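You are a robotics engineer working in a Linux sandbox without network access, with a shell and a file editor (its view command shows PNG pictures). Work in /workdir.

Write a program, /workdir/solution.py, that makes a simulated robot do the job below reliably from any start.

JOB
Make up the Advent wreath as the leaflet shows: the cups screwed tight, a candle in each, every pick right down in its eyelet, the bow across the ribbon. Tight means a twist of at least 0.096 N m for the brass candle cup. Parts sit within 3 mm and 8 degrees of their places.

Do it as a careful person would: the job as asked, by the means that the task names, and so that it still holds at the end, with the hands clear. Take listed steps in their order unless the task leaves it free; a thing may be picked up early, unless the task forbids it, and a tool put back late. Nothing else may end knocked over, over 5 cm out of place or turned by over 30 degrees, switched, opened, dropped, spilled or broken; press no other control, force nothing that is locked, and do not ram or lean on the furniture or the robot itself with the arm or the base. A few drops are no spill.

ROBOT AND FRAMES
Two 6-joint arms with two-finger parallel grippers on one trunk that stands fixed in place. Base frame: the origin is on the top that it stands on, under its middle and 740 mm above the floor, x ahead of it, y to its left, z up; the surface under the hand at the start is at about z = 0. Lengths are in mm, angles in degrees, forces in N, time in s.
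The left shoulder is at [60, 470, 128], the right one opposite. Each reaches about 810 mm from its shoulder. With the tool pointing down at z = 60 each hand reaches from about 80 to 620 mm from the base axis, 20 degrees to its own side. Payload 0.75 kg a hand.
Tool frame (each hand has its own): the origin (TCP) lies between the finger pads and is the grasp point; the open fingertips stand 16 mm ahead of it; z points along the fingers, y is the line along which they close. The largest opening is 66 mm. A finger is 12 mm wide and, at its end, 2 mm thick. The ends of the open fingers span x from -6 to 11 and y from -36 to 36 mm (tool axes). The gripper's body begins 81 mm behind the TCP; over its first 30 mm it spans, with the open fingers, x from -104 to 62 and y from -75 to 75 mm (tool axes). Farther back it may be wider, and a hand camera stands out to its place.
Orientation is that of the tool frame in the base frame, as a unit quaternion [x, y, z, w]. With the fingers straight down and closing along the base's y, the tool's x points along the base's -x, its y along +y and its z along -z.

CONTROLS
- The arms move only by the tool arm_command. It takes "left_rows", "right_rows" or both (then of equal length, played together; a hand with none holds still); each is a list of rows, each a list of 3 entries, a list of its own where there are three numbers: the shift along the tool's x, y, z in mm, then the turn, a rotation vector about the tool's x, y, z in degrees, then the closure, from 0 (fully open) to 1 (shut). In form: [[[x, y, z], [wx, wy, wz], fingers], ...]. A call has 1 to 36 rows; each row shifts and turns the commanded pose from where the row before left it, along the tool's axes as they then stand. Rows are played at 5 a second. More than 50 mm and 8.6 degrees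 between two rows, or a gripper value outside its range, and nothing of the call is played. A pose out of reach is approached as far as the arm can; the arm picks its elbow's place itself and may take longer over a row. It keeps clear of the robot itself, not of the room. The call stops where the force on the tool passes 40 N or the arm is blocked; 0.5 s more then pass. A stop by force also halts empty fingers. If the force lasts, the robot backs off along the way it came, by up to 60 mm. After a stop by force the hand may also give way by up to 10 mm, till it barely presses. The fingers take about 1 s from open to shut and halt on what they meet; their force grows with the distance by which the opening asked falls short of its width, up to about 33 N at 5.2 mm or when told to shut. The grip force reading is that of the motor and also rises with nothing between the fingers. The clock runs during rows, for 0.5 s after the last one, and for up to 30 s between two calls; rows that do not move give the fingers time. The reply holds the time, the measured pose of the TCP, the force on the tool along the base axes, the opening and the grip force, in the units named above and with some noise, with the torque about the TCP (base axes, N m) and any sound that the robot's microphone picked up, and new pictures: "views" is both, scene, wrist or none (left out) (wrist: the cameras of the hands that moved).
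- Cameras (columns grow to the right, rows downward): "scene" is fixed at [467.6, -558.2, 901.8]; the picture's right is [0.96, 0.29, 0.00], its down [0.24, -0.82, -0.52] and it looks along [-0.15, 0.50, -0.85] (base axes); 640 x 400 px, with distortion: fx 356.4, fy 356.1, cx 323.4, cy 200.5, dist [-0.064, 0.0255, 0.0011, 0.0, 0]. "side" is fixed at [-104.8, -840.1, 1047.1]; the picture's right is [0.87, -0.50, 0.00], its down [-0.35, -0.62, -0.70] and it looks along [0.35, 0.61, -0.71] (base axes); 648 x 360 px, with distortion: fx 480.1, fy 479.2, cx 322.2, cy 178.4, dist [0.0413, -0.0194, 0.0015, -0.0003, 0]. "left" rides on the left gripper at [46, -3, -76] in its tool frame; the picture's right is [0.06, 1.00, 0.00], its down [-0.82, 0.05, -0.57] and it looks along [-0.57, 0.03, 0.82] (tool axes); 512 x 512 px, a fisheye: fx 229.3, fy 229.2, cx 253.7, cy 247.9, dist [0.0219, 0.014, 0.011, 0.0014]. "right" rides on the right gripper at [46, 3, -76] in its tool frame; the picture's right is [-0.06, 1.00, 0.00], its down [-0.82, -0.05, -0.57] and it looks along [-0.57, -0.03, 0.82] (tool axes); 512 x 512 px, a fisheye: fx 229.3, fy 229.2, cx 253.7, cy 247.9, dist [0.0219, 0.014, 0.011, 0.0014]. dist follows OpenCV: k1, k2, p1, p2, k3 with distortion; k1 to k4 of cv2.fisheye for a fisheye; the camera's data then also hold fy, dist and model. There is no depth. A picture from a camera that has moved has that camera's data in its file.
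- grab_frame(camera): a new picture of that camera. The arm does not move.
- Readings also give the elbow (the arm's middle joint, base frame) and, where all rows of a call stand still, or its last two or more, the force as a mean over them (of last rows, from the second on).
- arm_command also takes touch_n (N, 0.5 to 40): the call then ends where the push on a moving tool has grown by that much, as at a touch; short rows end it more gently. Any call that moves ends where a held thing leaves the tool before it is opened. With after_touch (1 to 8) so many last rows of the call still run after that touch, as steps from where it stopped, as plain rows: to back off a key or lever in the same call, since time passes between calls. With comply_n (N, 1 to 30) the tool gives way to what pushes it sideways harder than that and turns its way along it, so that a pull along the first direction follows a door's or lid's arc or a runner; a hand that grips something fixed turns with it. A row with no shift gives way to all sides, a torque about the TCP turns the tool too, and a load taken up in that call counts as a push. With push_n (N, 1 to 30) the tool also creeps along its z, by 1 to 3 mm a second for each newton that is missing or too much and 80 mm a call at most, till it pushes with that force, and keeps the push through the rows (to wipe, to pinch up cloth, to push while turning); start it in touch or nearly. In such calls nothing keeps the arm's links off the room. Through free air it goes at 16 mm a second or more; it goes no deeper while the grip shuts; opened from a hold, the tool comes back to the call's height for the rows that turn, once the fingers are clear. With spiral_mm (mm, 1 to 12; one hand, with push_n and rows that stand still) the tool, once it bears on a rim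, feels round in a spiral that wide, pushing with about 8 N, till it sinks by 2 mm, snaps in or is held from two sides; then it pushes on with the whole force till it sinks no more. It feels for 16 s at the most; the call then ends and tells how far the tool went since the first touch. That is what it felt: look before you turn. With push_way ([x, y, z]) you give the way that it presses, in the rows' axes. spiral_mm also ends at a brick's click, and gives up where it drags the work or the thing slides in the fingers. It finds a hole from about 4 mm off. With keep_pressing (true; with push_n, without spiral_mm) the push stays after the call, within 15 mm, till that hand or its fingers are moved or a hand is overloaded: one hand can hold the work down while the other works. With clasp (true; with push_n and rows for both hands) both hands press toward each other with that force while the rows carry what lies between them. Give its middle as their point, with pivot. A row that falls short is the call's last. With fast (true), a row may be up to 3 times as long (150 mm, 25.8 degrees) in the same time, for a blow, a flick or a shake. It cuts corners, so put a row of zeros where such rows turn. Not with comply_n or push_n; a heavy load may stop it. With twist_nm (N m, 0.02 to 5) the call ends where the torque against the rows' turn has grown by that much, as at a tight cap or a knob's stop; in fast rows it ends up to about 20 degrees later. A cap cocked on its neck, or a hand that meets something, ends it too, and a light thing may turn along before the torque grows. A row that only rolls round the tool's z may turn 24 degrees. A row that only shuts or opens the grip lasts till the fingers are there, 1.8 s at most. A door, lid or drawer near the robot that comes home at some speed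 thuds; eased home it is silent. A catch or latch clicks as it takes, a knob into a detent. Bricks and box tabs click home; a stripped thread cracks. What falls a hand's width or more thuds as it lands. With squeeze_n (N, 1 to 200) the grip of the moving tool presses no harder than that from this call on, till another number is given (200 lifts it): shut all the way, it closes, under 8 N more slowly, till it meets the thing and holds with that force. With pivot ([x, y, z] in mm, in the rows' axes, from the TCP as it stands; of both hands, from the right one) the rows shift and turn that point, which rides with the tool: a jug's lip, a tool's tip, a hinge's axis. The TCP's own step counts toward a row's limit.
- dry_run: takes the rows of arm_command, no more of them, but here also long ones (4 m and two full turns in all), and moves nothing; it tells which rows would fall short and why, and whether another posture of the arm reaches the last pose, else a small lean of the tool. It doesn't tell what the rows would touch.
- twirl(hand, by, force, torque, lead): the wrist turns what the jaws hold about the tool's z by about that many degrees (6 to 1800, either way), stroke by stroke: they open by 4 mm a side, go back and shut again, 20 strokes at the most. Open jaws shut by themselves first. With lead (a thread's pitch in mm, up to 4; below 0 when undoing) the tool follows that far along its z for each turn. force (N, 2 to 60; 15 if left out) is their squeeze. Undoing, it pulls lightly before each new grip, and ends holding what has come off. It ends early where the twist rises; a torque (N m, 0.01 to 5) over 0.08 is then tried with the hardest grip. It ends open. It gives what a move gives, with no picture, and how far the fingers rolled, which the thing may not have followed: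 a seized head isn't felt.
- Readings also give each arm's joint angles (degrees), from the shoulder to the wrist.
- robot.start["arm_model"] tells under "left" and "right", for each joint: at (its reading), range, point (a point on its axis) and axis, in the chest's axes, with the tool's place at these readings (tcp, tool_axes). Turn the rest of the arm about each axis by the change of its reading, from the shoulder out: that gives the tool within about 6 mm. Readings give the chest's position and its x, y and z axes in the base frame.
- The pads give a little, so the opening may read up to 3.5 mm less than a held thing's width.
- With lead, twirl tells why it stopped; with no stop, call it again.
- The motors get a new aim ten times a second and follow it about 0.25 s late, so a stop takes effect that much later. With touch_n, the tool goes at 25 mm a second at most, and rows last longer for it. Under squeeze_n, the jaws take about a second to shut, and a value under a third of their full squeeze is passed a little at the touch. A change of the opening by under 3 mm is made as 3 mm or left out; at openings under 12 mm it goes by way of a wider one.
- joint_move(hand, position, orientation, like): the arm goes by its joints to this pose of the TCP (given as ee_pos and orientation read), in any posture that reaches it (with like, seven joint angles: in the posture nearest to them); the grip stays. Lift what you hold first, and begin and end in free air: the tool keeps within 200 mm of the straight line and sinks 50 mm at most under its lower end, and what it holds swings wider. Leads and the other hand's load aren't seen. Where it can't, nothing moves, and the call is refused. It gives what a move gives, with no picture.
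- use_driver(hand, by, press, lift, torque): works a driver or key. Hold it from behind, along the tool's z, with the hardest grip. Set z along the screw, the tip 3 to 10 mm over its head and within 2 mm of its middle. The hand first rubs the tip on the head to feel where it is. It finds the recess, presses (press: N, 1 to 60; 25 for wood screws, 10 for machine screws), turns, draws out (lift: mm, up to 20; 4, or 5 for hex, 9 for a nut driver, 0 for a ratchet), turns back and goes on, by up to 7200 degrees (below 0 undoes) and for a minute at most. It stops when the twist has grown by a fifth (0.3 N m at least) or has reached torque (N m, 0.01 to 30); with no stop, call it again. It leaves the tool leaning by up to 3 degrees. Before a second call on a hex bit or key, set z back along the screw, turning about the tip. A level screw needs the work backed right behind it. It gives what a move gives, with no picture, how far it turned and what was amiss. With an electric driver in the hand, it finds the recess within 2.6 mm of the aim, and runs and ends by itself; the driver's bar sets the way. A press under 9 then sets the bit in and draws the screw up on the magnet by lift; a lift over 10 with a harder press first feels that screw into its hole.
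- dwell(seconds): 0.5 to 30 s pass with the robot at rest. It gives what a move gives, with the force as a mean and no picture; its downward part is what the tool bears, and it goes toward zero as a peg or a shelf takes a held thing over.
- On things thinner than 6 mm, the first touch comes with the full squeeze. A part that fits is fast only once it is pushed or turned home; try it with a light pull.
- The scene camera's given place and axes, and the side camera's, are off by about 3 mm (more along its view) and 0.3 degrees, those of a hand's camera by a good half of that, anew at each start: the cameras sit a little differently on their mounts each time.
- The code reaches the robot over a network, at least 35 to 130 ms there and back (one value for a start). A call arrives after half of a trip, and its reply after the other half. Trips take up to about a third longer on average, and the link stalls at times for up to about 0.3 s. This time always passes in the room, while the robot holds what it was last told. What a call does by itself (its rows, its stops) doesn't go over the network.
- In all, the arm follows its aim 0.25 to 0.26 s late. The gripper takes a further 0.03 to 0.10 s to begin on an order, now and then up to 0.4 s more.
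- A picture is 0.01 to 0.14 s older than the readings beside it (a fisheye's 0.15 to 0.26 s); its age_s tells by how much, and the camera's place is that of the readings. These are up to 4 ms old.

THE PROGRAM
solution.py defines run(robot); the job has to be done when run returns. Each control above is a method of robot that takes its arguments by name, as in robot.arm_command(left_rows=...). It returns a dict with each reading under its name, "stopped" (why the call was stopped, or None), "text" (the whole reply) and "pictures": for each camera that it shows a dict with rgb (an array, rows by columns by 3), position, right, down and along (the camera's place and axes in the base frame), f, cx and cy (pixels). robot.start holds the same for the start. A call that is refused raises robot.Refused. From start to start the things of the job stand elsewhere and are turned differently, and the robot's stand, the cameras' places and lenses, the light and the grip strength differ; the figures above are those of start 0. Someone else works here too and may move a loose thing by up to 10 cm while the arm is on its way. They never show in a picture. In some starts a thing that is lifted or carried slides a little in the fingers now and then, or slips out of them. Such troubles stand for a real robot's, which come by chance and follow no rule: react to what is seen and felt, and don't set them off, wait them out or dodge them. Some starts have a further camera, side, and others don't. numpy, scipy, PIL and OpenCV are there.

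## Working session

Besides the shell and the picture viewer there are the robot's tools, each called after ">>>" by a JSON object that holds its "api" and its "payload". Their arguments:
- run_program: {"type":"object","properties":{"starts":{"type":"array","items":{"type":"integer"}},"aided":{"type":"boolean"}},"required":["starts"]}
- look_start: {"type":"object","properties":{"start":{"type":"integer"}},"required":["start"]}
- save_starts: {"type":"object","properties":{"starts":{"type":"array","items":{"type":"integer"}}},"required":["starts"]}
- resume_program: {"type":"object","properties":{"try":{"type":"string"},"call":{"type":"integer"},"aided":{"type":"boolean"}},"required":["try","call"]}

Start 0 reads:
time_s: 0.0
left_ee_pos: [336.5, 104.6, 228.6]
left_orientation: [0.004, 1.0, 0.009, -0.007]
left_force: [-0.3, -0.1, -0.9]
left_ft_torque: [0.04, 0.0, 0.02]
left_opening: 65.9
left_grasp_force: 0.0
left_joint angles: [52.9, 21.6, 0.0, 60.0, 0.1, 99.7, 52.4]
left_elbow: [160.0, 338.0, 384.9]
right_ee_pos: [321.7, -142.8, 229.5]
right_orientation: [-0.004, 1.0, -0.009, -0.007]
right_force: [-0.9, -0.2, 0.2]
right_ft_torque: [-0.04, 0.0, 0.0]
right_opening: 65.9
right_grasp_force: 0.0
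right_joint angles: [51.3, 12.7, 0.0, 73.2, 0.1, 95.4, 50.9]
right_elbow: [137.8, -373.0, 408.1]
chest position: [-0.0, 0.1, 127.8]
chest axes: [[1.0, 0.0002, 0.0], [-0.0002, 1.0, 0.0], [0.0, 0.0, 1.0]]
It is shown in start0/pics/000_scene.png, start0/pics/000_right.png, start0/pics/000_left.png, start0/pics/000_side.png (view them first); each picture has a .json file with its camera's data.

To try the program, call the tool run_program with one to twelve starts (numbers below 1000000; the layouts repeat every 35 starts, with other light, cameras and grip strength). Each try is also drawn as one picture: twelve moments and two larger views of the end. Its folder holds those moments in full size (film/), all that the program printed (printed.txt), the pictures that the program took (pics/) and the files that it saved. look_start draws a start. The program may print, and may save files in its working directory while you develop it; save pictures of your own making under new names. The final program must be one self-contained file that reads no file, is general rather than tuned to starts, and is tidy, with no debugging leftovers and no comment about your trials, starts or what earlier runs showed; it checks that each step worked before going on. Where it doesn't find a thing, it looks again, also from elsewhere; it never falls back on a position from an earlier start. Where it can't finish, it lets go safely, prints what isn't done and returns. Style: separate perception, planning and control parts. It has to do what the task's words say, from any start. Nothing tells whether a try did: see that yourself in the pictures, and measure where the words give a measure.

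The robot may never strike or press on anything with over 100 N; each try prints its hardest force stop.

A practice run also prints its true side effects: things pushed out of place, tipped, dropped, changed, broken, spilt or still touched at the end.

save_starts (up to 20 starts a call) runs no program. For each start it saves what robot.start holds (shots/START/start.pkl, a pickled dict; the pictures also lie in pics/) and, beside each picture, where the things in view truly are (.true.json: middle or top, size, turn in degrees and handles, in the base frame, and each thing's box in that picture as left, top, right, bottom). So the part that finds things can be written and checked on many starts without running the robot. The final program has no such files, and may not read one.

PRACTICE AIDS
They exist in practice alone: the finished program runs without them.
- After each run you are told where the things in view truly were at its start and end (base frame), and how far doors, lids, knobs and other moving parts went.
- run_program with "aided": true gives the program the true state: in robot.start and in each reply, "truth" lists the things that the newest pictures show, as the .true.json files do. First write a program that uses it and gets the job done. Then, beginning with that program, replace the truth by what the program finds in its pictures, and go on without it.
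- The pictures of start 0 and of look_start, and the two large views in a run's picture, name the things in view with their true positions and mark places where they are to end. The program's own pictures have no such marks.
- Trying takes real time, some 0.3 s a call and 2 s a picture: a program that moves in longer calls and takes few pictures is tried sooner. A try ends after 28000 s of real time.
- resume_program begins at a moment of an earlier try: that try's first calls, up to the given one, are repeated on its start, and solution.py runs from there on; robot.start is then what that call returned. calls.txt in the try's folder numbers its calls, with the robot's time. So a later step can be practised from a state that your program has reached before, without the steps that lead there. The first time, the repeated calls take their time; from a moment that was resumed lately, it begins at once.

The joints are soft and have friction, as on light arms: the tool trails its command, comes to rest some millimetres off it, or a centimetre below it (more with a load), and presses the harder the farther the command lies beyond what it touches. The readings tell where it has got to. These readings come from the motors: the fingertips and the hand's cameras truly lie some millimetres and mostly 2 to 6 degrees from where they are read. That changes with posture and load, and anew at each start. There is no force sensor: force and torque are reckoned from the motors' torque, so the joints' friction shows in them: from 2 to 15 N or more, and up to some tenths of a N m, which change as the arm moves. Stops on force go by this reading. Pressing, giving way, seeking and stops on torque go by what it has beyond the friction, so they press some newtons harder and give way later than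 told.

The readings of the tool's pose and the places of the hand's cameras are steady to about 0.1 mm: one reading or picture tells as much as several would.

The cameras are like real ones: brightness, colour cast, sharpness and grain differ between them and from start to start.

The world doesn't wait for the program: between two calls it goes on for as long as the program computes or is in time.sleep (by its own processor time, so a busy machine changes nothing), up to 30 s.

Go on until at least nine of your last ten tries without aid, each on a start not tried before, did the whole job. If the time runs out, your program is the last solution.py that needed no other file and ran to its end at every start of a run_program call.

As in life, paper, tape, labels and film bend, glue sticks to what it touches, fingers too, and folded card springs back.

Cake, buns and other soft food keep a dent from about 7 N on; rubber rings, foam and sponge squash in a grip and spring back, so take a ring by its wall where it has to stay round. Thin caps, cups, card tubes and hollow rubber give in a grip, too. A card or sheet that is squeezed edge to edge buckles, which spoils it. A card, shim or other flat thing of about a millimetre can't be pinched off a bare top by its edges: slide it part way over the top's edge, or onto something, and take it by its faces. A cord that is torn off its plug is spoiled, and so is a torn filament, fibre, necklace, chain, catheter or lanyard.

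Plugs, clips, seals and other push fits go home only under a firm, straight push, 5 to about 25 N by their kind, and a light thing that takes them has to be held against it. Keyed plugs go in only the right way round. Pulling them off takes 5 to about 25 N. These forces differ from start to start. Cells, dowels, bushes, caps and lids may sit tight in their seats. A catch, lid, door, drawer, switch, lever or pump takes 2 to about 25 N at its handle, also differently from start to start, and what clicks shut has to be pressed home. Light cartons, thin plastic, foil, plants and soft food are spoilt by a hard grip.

```bash
cd /workdir; ls -laR . | head -50; cat start0/pics/*.json; nproc; free -g; python3 -V; pip list 2>/dev/null
```

```text
.:
total 16
drwxr-xr-x  4 agent agent 4096 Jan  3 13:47 .
drwxr-xr-x 22 root  root  4096 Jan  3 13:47 ..
drwxr-xr-x  2 agent agent 4096 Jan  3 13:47 pics
drwxr-xr-x  3 agent agent 4096 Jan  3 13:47 start0

./pics:
total 8
drwxr-xr-x 2 agent agent 4096 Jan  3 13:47 .
drwxr-xr-x 4 agent agent 4096 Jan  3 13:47 ..

./start0:
total 12
drwxr-xr-x 3 agent agent 4096 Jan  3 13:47 .
drwxr-xr-x 4 agent agent 4096 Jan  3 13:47 ..
drwxr-xr-x 2 agent agent 4096 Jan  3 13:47 pics

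./start0/pics:
total 1528
drwxr-xr-x 2 agent agent   4096 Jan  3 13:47 .
drwxr-xr-x 3 agent agent   4096 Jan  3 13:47 ..
-rw-r--r-- 1 agent agent    266 Jan  1  1970 000_left.json
-rw-r--r-- 1 agent agent 407197 Jan  1  1970 000_left.png
-rw-r--r-- 1 agent agent    269 Jan  1  1970 000_right.json
-rw-r--r-- 1 agent agent 383437 Jan  1  1970 000_right.png
-rw-r--r-- 1 agent agent    266 Jan  1  1970 000_scene.json
-rw-r--r-- 1 agent agent 415476 Jan  1  1970 000_scene.png
-rw-r--r-- 1 agent agent    276 Jan  1  1970 000_side.json
-rw-r--r-- 1 agent agent 327098 Jan  1  1970 000_side.png
{"position": [290.3, 100.6, 305.1], "right": [-0.0509, 0.9986, 0.0169], "down": [0.8255, 0.0325, 0.5634], "along": [0.5621, 0.0426, -0.826], "f": 229.3, "cx": 253.7, "cy": 247.9, "fy": 229.2, "dist": [0.0219, 0.014, 0.011, 0.0014], "model": "fisheye", "age_s": 0.22}{"position": [277.2, -138.8, 306.3], "right": [0.054, 0.9983, -0.0189], "down": [0.8253, -0.034, 0.5638], "along": [0.5622, -0.0461, -0.8258], "f": 229.3, "cx": 253.7, "cy": 247.9, "fy": 229.2, "dist": [0.0219, 0.014, 0.011, 0.0014], "model": "fisheye", "age_s": 0.192}{"position": [467.6, -558.2, 901.8], "right": [0.958, 0.2868, 0.0], "down": [0.245, -0.8185, -0.5196], "along": [-0.149, 0.4978, -0.8544], "f": 356.4, "cx": 323.4, "cy": 200.5, "fy": 356.1, "dist": [-0.064, 0.0255, 0.0011, 0.0, 0], "model": "radial", "age_s": 0.014}{"position": [-104.8, -840.1, 1047.1], "right": [0.8681, -0.4964, 0.0], "down": [-0.3522, -0.616, -0.7046], "along": [0.3497, 0.6117, -0.7096], "f": 480.1, "cx": 322.2, "cy": 178.4, "fy": 479.2, "dist": [0.0413, -0.0194, 0.0015, -0.0003, 0], "model": "radial", "age_s": 0.049}2
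               total        used        free      shared  buff/cache   available
Mem:               3           0           3           0           0           3
Swap:              0           0           0
Python 3.13.15
```

View /workdir/start0/pics/000_scene.png

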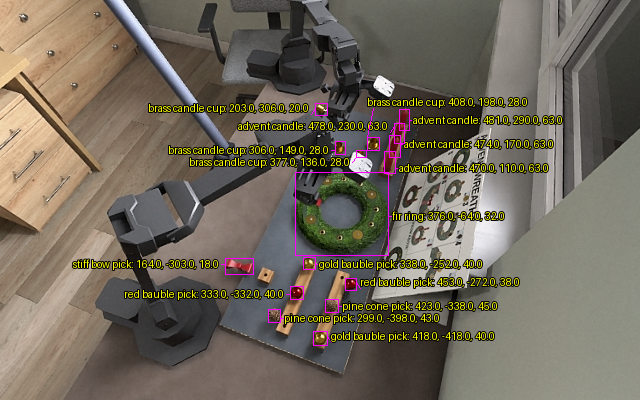

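View /workdir/start0/pics/000_right.png

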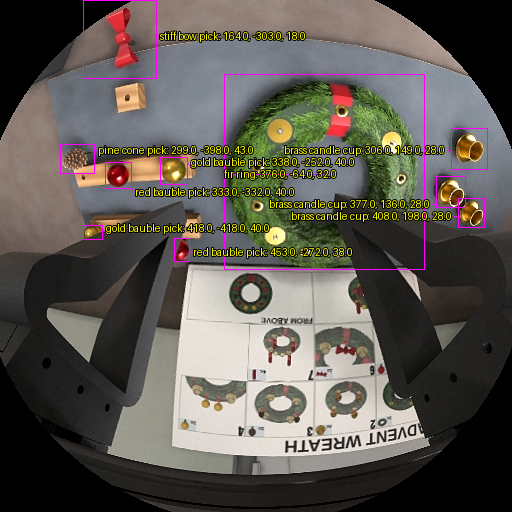

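View /workdir/start0/pics/000_left.png

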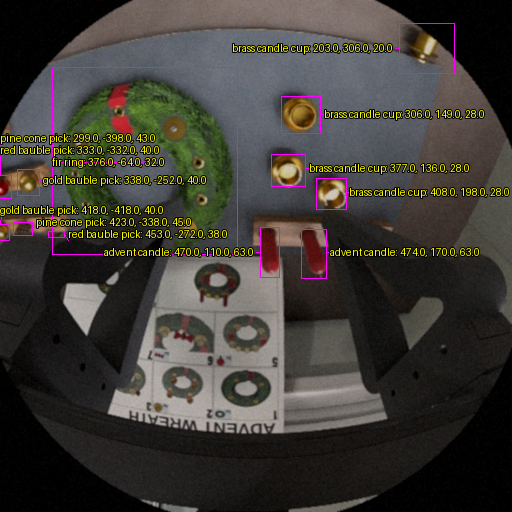

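View /workdir/start0/pics/000_side.png

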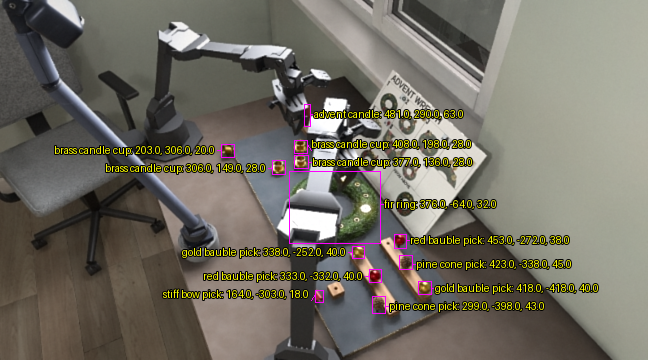

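>>> {"api": "save_starts", "payload": {"starts": [0,1,2,3,4,5,6,7,8,9,10,11,12,13,14,15,16,17,18,19]}}

```text
shots/0: start.pkl, pics/000_scene.true.json, pics/000_right.true.json, pics/000_left.true.json, pics/000_side.true.json
shots/1: start.pkl, pics/000_scene.true.json, pics/000_right.true.json, pics/000_left.true.json, pics/000_side.true.json
shots/2: start.pkl, pics/000_scene.true.json, pics/000_right.true.json, pics/000_left.true.json, pics/000_side.true.json
shots/3: start.pkl, pics/000_scene.true.json, pics/000_right.true.json, pics/000_left.true.json, pics/000_side.true.json
shots/4: start.pkl, pics/000_scene.true.json, pics/000_right.true.json, pics/000_left.true.json, pics/000_side.true.json
shots/5: start.pkl, pics/000_scene.true.json, pics/000_right.true.json, pics/000_left.true.json, pics/000_side.true.json
shots/6: start.pkl, pics/000_scene.true.json, pics/000_right.true.json, pics/000_left.true.json, pics/000_side.true.json
shots/7: start.pkl, pics/000_scene.true.json, pics/000_right.true.json, pics/000_left.true.json, pics/000_side.true.json
shots/8: start.pkl, pics/000_scene.true.json, pics/000_right.true.json, pics/000_left.true.json, pics/000_side.true.json
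shots/9: start.pkl, pics/000_scene.true.json, pics/000_right.true.json, pics/000_left.true.json, pics/000_side.true.json
shots/10: start.pkl, pics/000_scene.true.json, pics/000_right.true.json, pics/000_left.true.json, pics/000_side.true.json
shots/11: start.pkl, pics/000_scene.true.json, pics/000_right.true.json, pics/000_left.true.json, pics/000_side.true.json
shots/12: start.pkl, pics/000_scene.true.json, pics/000_right.true.json, pics/000_left.true.json, pics/000_side.true.json
shots/13: start.pkl, pics/000_scene.true.json, pics/000_right.true.json, pics/000_left.true.json, pics/000_side.true.json
shots/14: start.pkl, pics/000_scene.true.json, pics/000_right.true.json, pics/000_left.true.json, pics/000_side.true.json
shots/15: start.pkl, pics/000_scene.true.json, pics/000_right.true.json, pics/000_left.true.json, pics/000_side.true.json
shots/16: start.pkl, pics/000_scene.true.json, pics/000_right.true.json, pics/000_left.true.json, pics/000_side.true.json
shots/17: start.pkl, pics/000_scene.true.json, pics/000_right.true.json, pics/000_left.true.json, pics/000_side.true.json
shots/18: start.pkl, pics/000_scene.true.json, pics/000_right.true.json, pics/000_left.true.json, pics/000_side.true.json
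shots/19: start.pkl, pics/000_scene.true.json, pics/000_right.true.json, pics/000_left.true.json, pics/000_side.true.json
```

>>> {"api": "look_start", "payload": {"start": 1}}

```text
time_s: 0.0
left_ee_pos: [356.3, 218.3, 231.0]
left_orientation: [0.001, 1.0, 0.007, -0.007]
left_force: [0.0, 0.2, 0.0]
left_ft_torque: [0.0, 0.01, -0.01]
left_opening: 66.0
left_grasp_force: 0.0
left_joint angles: [40.4, 6.5, 0.0, 81.3, -0.1, 93.3, 40.2]
left_elbow: [130.8, 410.1, 419.1]
right_ee_pos: [331.0, -121.2, 254.7]
right_orientation: [-0.003, 1.0, -0.01, -0.007]
right_force: [-0.3, -0.2, 0.8]
right_ft_torque: [0.01, -0.02, -0.01]
right_opening: 66.0
right_grasp_force: 0.1
right_joint angles: [52.2, 18.8, 0.0, 59.4, 0.0, 103.2, 51.8]
right_elbow: [154.1, -348.9, 393.0]
chest position: [0.0, 0.2, 128.1]
chest axes: [[1.0, -0.0004, 0.0], [0.0004, 1.0, 0.0], [0.0, 0.0, 1.0]]
pictures: runs/002_start1/pics/000_scene.png, runs/002_start1/pics/000_right.png, runs/002_start1/pics/000_left.png, runs/002_start1/pics/000_side.png
```

>>> {"api": "save_starts", "payload": {"starts": [20,21,22,23,24,25,26,27,28,29,30,31,32,33,34]}}

```text
shots/20: start.pkl, pics/000_scene.true.json, pics/000_right.true.json, pics/000_left.true.json, pics/000_side.true.json
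shots/21: start.pkl, pics/000_scene.true.json, pics/000_right.true.json, pics/000_left.true.json, pics/000_side.true.json
shots/22: start.pkl, pics/000_scene.true.json, pics/000_right.true.json, pics/000_left.true.json, pics/000_side.true.json
shots/23: start.pkl, pics/000_scene.true.json, pics/000_right.true.json, pics/000_left.true.json, pics/000_side.true.json
shots/24: start.pkl, pics/000_scene.true.json, pics/000_right.true.json, pics/000_left.true.json, pics/000_side.true.json
shots/25: start.pkl, pics/000_scene.true.json, pics/000_right.true.json, pics/000_left.true.json, pics/000_side.true.json
shots/26: start.pkl, pics/000_scene.true.json, pics/000_right.true.json, pics/000_left.true.json, pics/000_side.true.json
shots/27: start.pkl, pics/000_scene.true.json, pics/000_right.true.json, pics/000_left.true.json, pics/000_side.true.json
shots/28: start.pkl, pics/000_scene.true.json, pics/000_right.true.json, pics/000_left.true.json, pics/000_side.true.json
shots/29: start.pkl, pics/000_scene.true.json, pics/000_right.true.json, pics/000_left.true.json, pics/000_side.true.json
shots/30: start.pkl, pics/000_scene.true.json, pics/000_right.true.json, pics/000_left.true.json, pics/000_side.true.json
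shots/31: start.pkl, pics/000_scene.true.json, pics/000_right.true.json, pics/000_left.true.json, pics/000_side.true.json
shots/32: start.pkl, pics/000_scene.true.json, pics/000_right.true.json, pics/000_left.true.json, pics/000_side.true.json
shots/33: start.pkl, pics/000_scene.true.json, pics/000_right.true.json, pics/000_left.true.json, pics/000_side.true.json
shots/34: start.pkl, pics/000_scene.true.json, pics/000_right.true.json, pics/000_left.true.json, pics/000_side.true.json
```

```bash
cd /workdir; ls -R shots/0 runs; cat shots/0/pics/000_scene.true.json; echo; cat shots/0/pics/000_right.true.json; python3 -c "
import pickle
d=pickle.load(open('shots/0/start.pkl','rb'))
for k,v in d.items():
    if k=='pictures':
        for n,p in v.items(): print(n,{a:(b if a!='rgb' else b.shape) for a,b in p.items()})
    else: print(k,v)
"; python3 -c "
import numpy,scipy,cv2,PIL;print(numpy.__version__,scipy.__version__,cv2.__version__,PIL.__version__)"; which gcc g++ cc; python3 -c "help('modules')" | head -100; df -h .
```

```text
runs:
002_start1

runs/002_start1:
pics

runs/002_start1/pics:
000_left.json
000_left.png
000_right.json
000_right.png
000_scene.json
000_scene.png
000_side.json
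000_side.png

shots/0:
pics
start.pkl

shots/0/pics:
000_left.json
000_left.png
000_left.true.json
000_right.json
000_right.png
000_right.true.json
000_scene.json
000_scene.png
000_scene.true.json
000_side.json
000_side.png
000_side.true.json
{"time_s": 0.0, "things": [{"name": "fir ring", "centre": [376.0, -64.0, 32.0], "size": [260.0, 256.0, 40.0], "yaw": -94.0, "tilt": 0, "foot_top_z": [12.0, 52.0], "box": [295, 172, 388, 255]}, {"name": "advent candle", "centre": [470.0, 110.0, 63.0], "size": [22.0, 22.0, 101.0], "yaw": -94.0, "tilt": 0, "foot_top_z": [12.0, 113.0], "box": [384, 151, 395, 173]}, {"name": "advent candle", "centre": [474.0, 170.0, 63.0], "size": [22.0, 22.0, 101.0], "yaw": -94.0, "tilt": 0, "foot_top_z": [12.0, 113.0], "box": [389, 135, 400, 157]}, {"name": "advent candle", "centre": [478.0, 230.0, 63.0], "size": [22.0, 22.0, 101.0], "yaw": -94.0, "tilt": 0, "foot_top_z": [12.0, 113.0], "box": [394, 123, 404, 143]}, {"name": "advent candle", "centre": [481.0, 290.0, 63.0], "size": [22.0, 22.0, 101.0], "yaw": -94.0, "tilt": 0, "foot_top_z": [12.0, 113.0], "box": [399, 109, 409, 130]}, {"name": "red bauble pick", "centre": [453.0, -272.0, 38.0], "size": [30.0, 30.0, 51.0], "yaw": -33.0, "tilt": 0, "foot_top_z": [12.0, 63.0], "box": [345, 278, 356, 290]}, {"name": "pine cone pick", "centre": [423.0, -338.0, 45.0], "size": [30.0, 30.0, 61.0], "yaw": -94.0, "tilt": 0, "foot_top_z": [14.0, 75.0], "box": [325, 299, 338, 312]}, {"name": "gold bauble pick", "centre": [418.0, -418.0, 40.0], "size": [30.0, 30.0, 51.0], "yaw": -94.0, "tilt": 0, "foot_top_z": [14.0, 65.0], "box": [313, 331, 327, 345]}, {"name": "gold bauble pick", "centre": [338.0, -252.0, 40.0], "size": [30.0, 30.0, 51.0], "yaw": -94.0, "tilt": 0, "foot_top_z": [14.0, 65.0], "box": [303, 257, 315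, 269]}, {"name": "red bauble pick", "centre": [333.0, -332.0, 40.0], "size": [30.0, 30.0, 51.0], "yaw": -94.0, "tilt": 0, "foot_top_z": [14.0, 65.0], "box": [290, 286, 303, 299]}, {"name": "pine cone pick", "centre": [299.0, -398.0, 43.0], "size": [30.0, 30.0, 61.0], "yaw": -85.0, "tilt": 0, "foot_top_z": [12.0, 73.0], "box": [268, 309, 280, 322]}, {"name": "stiff bow pick", "centre": [164.0, -303.0, 18.0], "size": [68.0, 26.0, 36.0], "yaw": 3.0, "tilt": 0, "foot_top_z": [0.0, 36.0], "box": [225, 258, 253, 274]}, {"name": "brass candle cup", "centre": [377.0, 136.0, 28.0], "size": [42.0, 42.0, 32.0], "yaw": -94.0, "tilt": 0, "foot_top_z": [12.0, 44.0], "box": [356, 150, 366, 157]}, {"name": "brass candle cup", "centre": [408.0, 198.0, 28.0], "size": [42.0, 42.0, 32.0], "yaw": -17.0, "tilt": 0, "foot_top_z": [12.0, 44.0], "box": [367, 137, 379, 150]}, {"name": "brass candle cup", "centre": [306.0, 149.0, 28.0], "size": [42.0, 42.0, 32.0], "yaw": -2.0, "tilt": 0, "foot_top_z": [12.0, 44.0], "box": [335, 141, 345, 154]}, {"name": "brass candle cup", "centre": [203.0, 306.0, 20.0], "size": [42.0, 42.0, 32.0], "yaw": 167.0, "tilt": 63, "foot_top_z": [-7.0, 48.0], "box": [315, 103, 327, 115]}]}
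{"time_s": 0.0, "things": [{"name": "fir ring", "centre": [376.0, -64.0, 32.0], "size": [260.0, 256.0, 40.0], "yaw": -94.0, "tilt": 0, "foot_top_z": [12.0, 52.0], "box": [224, 74, 424, 269]}, {"name": "advent candle", "centre": [470.0, 110.0, 63.0], "size": [22.0, 22.0, 101.0], "yaw": -94.0, "tilt": 0, "foot_top_z": [12.0, 113.0]}, {"name": "advent candle", "centre": [474.0, 170.0, 63.0], "size": [22.0, 22.0, 101.0], "yaw": -94.0, "tilt": 0, "foot_top_z": [12.0, 113.0]}, {"name": "advent candle", "centre": [478.0, 230.0, 63.0], "size": [22.0, 22.0, 101.0], "yaw": -94.0, "tilt": 0, "foot_top_z": [12.0, 113.0]}, {"name": "advent candle", "centre": [481.0, 290.0, 63.0], "size": [22.0, 22.0, 101.0], "yaw": -94.0, "tilt": 0, "foot_top_z": [12.0, 113.0]}, {"name": "red bauble pick", "centre": [453.0, -272.0, 38.0], "size": [30.0, 30.0, 51.0], "yaw": -33.0, "tilt": 0, "foot_top_z": [12.0, 63.0], "box": [174, 238, 189, 261]}, {"name": "pine cone pick", "centre": [423.0, -338.0, 45.0], "size": [30.0, 30.0, 61.0], "yaw": -94.0, "tilt": 0, "foot_top_z": [14.0, 75.0]}, {"name": "gold bauble pick", "centre": [418.0, -418.0, 40.0], "size": [30.0, 30.0, 51.0], "yaw": -94.0, "tilt": 0, "foot_top_z": [14.0, 65.0], "box": [83, 225, 102, 239]}, {"name": "gold bauble pick", "centre": [338.0, -252.0, 40.0], "size": [30.0, 30.0, 51.0], "yaw": -94.0, "tilt": 0, "foot_top_z": [14.0, 65.0], "box": [160, 157, 187, 184]}, {"name": "red bauble pick", "centre": [333.0, -332.0, 40.0], "size": [30.0, 30.0, 51.0], "yaw": -94.0, "tilt": 0, "foot_top_z": [14.0, 65.0], "box": [105, 162, 131, 188]}, {"name": "pine cone pick", "centre": [299.0, -398.0, 43.0], "size": [30.0, 30.0, 61.0], "yaw": -85.0, "tilt": 0, "foot_top_z": [12.0, 73.0], "box": [60, 144, 94, 173]}, {"name": "stiff bow pick", "centre": [164.0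, -303.0, 18.0], "size": [68.0, 26.0, 36.0], "yaw": 3.0, "tilt": 0, "foot_top_z": [0.0, 36.0], "box": [83, 0, 156, 78]}, {"name": "brass candle cup", "centre": [377.0, 136.0, 28.0], "size": [42.0, 42.0, 32.0], "yaw": -94.0, "tilt": 0, "foot_top_z": [12.0, 44.0], "box": [436, 176, 465, 207]}, {"name": "brass candle cup", "centre": [408.0, 198.0, 28.0], "size": [42.0, 42.0, 32.0], "yaw": -17.0, "tilt": 0, "foot_top_z": [12.0, 44.0], "box": [458, 198, 484, 227]}, {"name": "brass candle cup", "centre": [306.0, 149.0, 28.0], "size": [42.0, 42.0, 32.0], "yaw": -2.0, "tilt": 0, "foot_top_z": [12.0, 44.0], "box": [451, 128, 487, 169]}, {"name": "brass candle cup", "centre": [203.0, 306.0, 20.0], "size": [42.0, 42.0, 32.0], "yaw": 167.0, "tilt": 63, "foot_top_z": [-7.0, 48.0]}]}stopped None
text time_s: 0.0
left_ee_pos: [336.5, 104.6, 228.6]
left_orientation: [0.004, 1.0, 0.009, -0.007]
left_force: [-0.3, -0.1, -0.9]
left_ft_torque: [0.04, 0.0, 0.02]
left_opening: 65.9
left_grasp_force: 0.0
left_joint angles: [52.9, 21.6, 0.0, 60.0, 0.1, 99.7, 52.4]
left_elbow: [160.0, 338.0, 384.9]
right_ee_pos: [321.7, -142.8, 229.5]
right_orientation: [-0.004, 1.0, -0.009, -0.007]
right_force: [-0.9, -0.2, 0.2]
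right_ft_torque: [-0.04, 0.0, 0.0]
right_opening: 65.9
right_grasp_force: 0.0
right_joint angles: [51.3, 12.7, 0.0, 73.2, 0.1, 95.4, 50.9]
right_elbow: [137.8, -373.0, 408.1]
chest position: [-0.0, 0.1, 127.8]
chest axes: [[1.0, 0.0002, 0.0], [-0.0002, 1.0, 0.0], [0.0, 0.0, 1.0]]
time_s 0.0
left_ee_pos [336.5, 104.6, 228.6]
left_orientation [0.004, 1.0, 0.009, -0.007]
left_force [-0.3, -0.1, -0.9]
left_ft_torque [0.04, 0.0, 0.02]
left_opening 65.9
left_grasp_force 0.0
left_joint angles [52.9, 21.6, 0.0, 60.0, 0.1, 99.7, 52.4]
left_elbow [160.0, 338.0, 384.9]
right_ee_pos [321.7, -142.8, 229.5]
right_orientation [-0.004, 1.0, -0.009, -0.007]
right_force [-0.9, -0.2, 0.2]
right_ft_torque [-0.04, 0.0, 0.0]
right_opening 65.9
right_grasp_force 0.0
right_joint angles [51.3, 12.7, 0.0, 73.2, 0.1, 95.4, 50.9]
right_elbow [137.8, -373.0, 408.1]
chest position [-0.0, 0.1, 127.8]
chest axes [[1.0, 0.0002, 0.0], [-0.0002, 1.0, 0.0], [0.0, 0.0, 1.0]]
scene {'position': array([ 467.6, -558.2,  901.8]), 'right': array([0.958 , 0.2868, 0.    ]), 'down': array([ 0.245 , -0.8185, -0.5196]), 'along': array([-0.149 ,  0.4978, -0.8544]), 'f': 356.4, 'cx': 323.4, 'cy': 200.5, 'fy': 356.1, 'dist': array([-0.064 ,  0.0255,  0.0011,  0.    ,  0.    ]), 'model': 'radial', 'age_s': 0.014, 'rgb': (400, 640, 3)}
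right {'position': array([ 277.2, -138.8,  306.3]), 'right': array([ 0.054 ,  0.9983, -0.0189]), 'down': array([ 0.8253, -0.034 ,  0.5638]), 'along': array([ 0.5622, -0.0461, -0.8258]), 'f': 229.3, 'cx': 253.7, 'cy': 247.9, 'fy': 229.2, 'dist': array([0.0219, 0.014 , 0.011 , 0.0014]), 'model': 'fisheye', 'age_s': 0.192, 'rgb': (512, 512, 3)}
left {'position': array([290.3, 100.6, 305.1]), 'right': array([-0.0509,  0.9986,  0.0169]), 'down': array([0.8255, 0.0325, 0.5634]), 'along': array([ 0.5621,  0.0426, -0.826 ]), 'f': 229.3, 'cx': 253.7, 'cy': 247.9, 'fy': 229.2, 'dist': array([0.0219, 0.014 , 0.011 , 0.0014]), 'model': 'fisheye', 'age_s': 0.22, 'rgb': (512, 512, 3)}
side {'position': array([-104.8, -840.1, 1047.1]), 'right': array([ 0.8681, -0.4964,  0.    ]), 'down': array([-0.3522, -0.616 , -0.7046]), 'along': array([ 0.3497,  0.6117, -0.7096]), 'f': 480.1, 'cx': 322.2, 'cy': 178.4, 'fy': 479.2, 'dist': array([ 0.0413, -0.0194,  0.0015, -0.0003,  0.    ]), 'model': 'radial', 'age_s': 0.049, 'rgb': (360, 648, 3)}
arm_model {'left': {'at': [52.86, 21.64, 0.0, 60.04, 0.1, 99.66, 52.35], 'range': [[-175.0, 175.0], [-104.0, 70.0], [0.0, 0.0], [2.0, 178.0], [-175.0, 175.0], [-105.0, 126.0], [-175.0, 175.0]], 'point': [[60.0, 470.0, -48.0], [60.0, 470.0, 0.0], [60.0, 470.0, 0.0], [160.2, 337.7, 256.9], [279.7, 179.9, 285.9], [339.4, 101.1, 300.4], [337.8, 102.9, 195.7]], 'axis': [[0.0, 0.0, -1.0], [0.7972, 0.6037, 0.0], [0.0, 0.0, 0.0], [0.7972, 0.6037, 0.0], [-0.5974, 0.7888, -0.1448], [0.7973, 0.6035, -0.0017], [0.0154, -0.0176, 0.9997]], 'slides': [False, False, False, False, False, False, False], 'tcp': [336.4, 104.6, 100.7], 'tool_axes': [[-0.9999, 0.0082, 0.0148], [0.0085, 0.9998, 0.0175], [-0.0146, 0.0176, -0.9997]]}, 'right': {'at': [51.32, 12.69, 0.0, 73.2, 0.08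, 95.41, 50.92], 'range': [[-175.0, 175.0], [-104.0, 70.0], [0.0, 0.0], [2.0, 178.0], [-175.0, 175.0], [-105.0, 126.0], [-175.0, 175.0]], 'point': [[60.0, -470.0, -48.0], [60.0, -470.0, 0.0], [60.0, -470.0, 0.0], [137.5, -373.2, 279.6], [262.1, -217.5, 294.0], [324.5, -139.6, 301.2], [322.9, -141.4, 196.5]], 'axis': [[0.0, 0.0, 1.0], [-0.7807, 0.6249, 0.0], [0.0, 0.0, 0.0], [-0.7807, 0.6249, 0.0], [0.6233, 0.7787, 0.0718], [-0.7807, 0.6248, 0.0013], [-0.0151, -0.0168, -0.9997]], 'slides': [False, False, False, False, False, False, False], 'tcp': [321.5, -143.0, 101.5], 'tool_axes': [[-0.9999, -0.0062, 0.0144], [-0.0065, 0.9998, -0.0167], [-0.0143, -0.0167, -0.9998]]}}
2.3.5 1.16.1 4.12.0 12.3.0

Please wait a moment while I gather a list of all available modules...

OpenGL              _stat               fcntl               readline
PIL                 _statistics         filecmp             reprlib
__future__          _string             fileinput           resource
__hello__           _strptime           fnmatch             rlcompleter
__phello__          _struct             fractions           robot_link
_abc                _suggestions        fsspec              runpy
_aix_support        _symtable           ftplib              sched
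_android_support    _sysconfig          functools           scipy
_apple_support      _sysconfigdata__linux_x86_64-linux-gnu gc                  secrets
_ast                _testbuffer         genericpath         select
_asyncio            _testcapi           getopt              selectors
_bisect             _testclinic         getpass             shelve
_blake2             _testclinic_limited gettext             shlex
_bz2                _testexternalinspection glfw                shutil
_codecs             _testimportmultiple glob                signal
_codecs_cn          _testinternalcapi   graphlib            site
_codecs_hk          _testlimitedcapi    grp                 smtplib
_codecs_iso2022     _testmultiphase     gzip                socket
_codecs_jp          _testsinglephase    hashlib             socketserver
_codecs_kr          _thread             heapq               sqlite3
_codecs_tw          _threading_local    hmac                sre_compile
_collections        _tokenize           html                sre_constants
_collections_abc    _tracemalloc        http                sre_parse
_colorize           _typing             idlelib             ssl
_compat_pickle      _uuid               imaplib             stat
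_compression        _warnings           importlib           statistics
_contextvars        _weakref            importlib_resources string
_csv                _weakrefset         inspect             stringprep
_ctypes             _xxtestfuzz         io                  struct
_ctypes_test        _zoneinfo           ipaddress           subprocess
_curses             abc                 itertools           symtable
_curses_panel       absl                json                sys
_datetime           antigravity         keyword             sysconfig
_dbm                argparse            linecache           syslog
_decimal            array               locale              tabnanny
_elementtree        ast                 logging             tarfile
_functools          asyncio             lzma                tempfile
_gdbm               atexit              mailbox             termios
_hashlib            base64              marshal             test
_heapq              bdb                 math                textwrap
_imp                binascii            mimetypes           this
_interpchannels     bisect              mmap                threading
_interpqueues       builtins            modulefinder        time
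_interpreters       bz2                 mujoco              timeit
_io                 cProfile            multiprocessing     tkinter
_ios_support        calendar            netrc               token
_json               cmath               ntpath              tokenize
_locale             cmd                 nturl2path          tomllib
_lsprof             code                numbers             trace
_lzma               codecs              numpy               traceback
_markupbase         codeop              opcode              tracemalloc
_md5                collections         operator            tty
_multibytecodec     colorsys            optparse            turtle
_multiprocessing    compileall          os                  turtledemo
_opcode             concurrent          pathlib             types
_opcode_metadata    configparser        pdb                 typing
_operator           contextlib          pickle              typing_extensions
_osx_support        contextvars         pickletools         unicodedata
_pickle             copy                pkgutil             unittest
_posixshmem         copyreg             platform            urllib
_posixsubprocess    csv                 plistlib            uuid
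_py_abc             ctypes              poplib              venv
_pydatetime         curses              posix               warnings
_pydecimal          cv2                 posixpath           wave
_pyio               dataclasses         pprint              weakref
_pylong             datetime            profile             webbrowser
_pyrepl             dbm                 pstats              wsgiref
_queue              decimal             pty                 xml
_random             difflib             pwd                 xmlrpc
_sha1               dis                 py_compile          xxlimited
_sha2               doctest             pyclbr              xxlimited_35
_sha3               email               pydoc               xxsubtype
_signal             encodings           pydoc_data          zipapp
_sitebuiltins       ensurepip           pyexpat             zipfile
_socket             enum                queue               zipimport
_sqlite3            errno               quopri              zipp
_sre                etils               random              zlib
_ssl                faulthandler        re                  zoneinfo

Enter any module name to get more help.  Or, type "modules spam" to search
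for modules whose name or summary contain the string "spam".

Filesystem      Size  Used Avail Use% Mounted on
/dev/vda        252G  1.5G   80G   2% /which: no gcc in (/usr/local/sbin:/usr/local/bin:/usr/sbin:/usr/bin:/sbin:/bin)
which: no g++ in (/usr/local/sbin:/usr/local/bin:/usr/sbin:/usr/bin:/sbin:/bin)
which: no cc in (/usr/local/sbin:/usr/local/bin:/usr/sbin:/usr/bin:/sbin:/bin)
```

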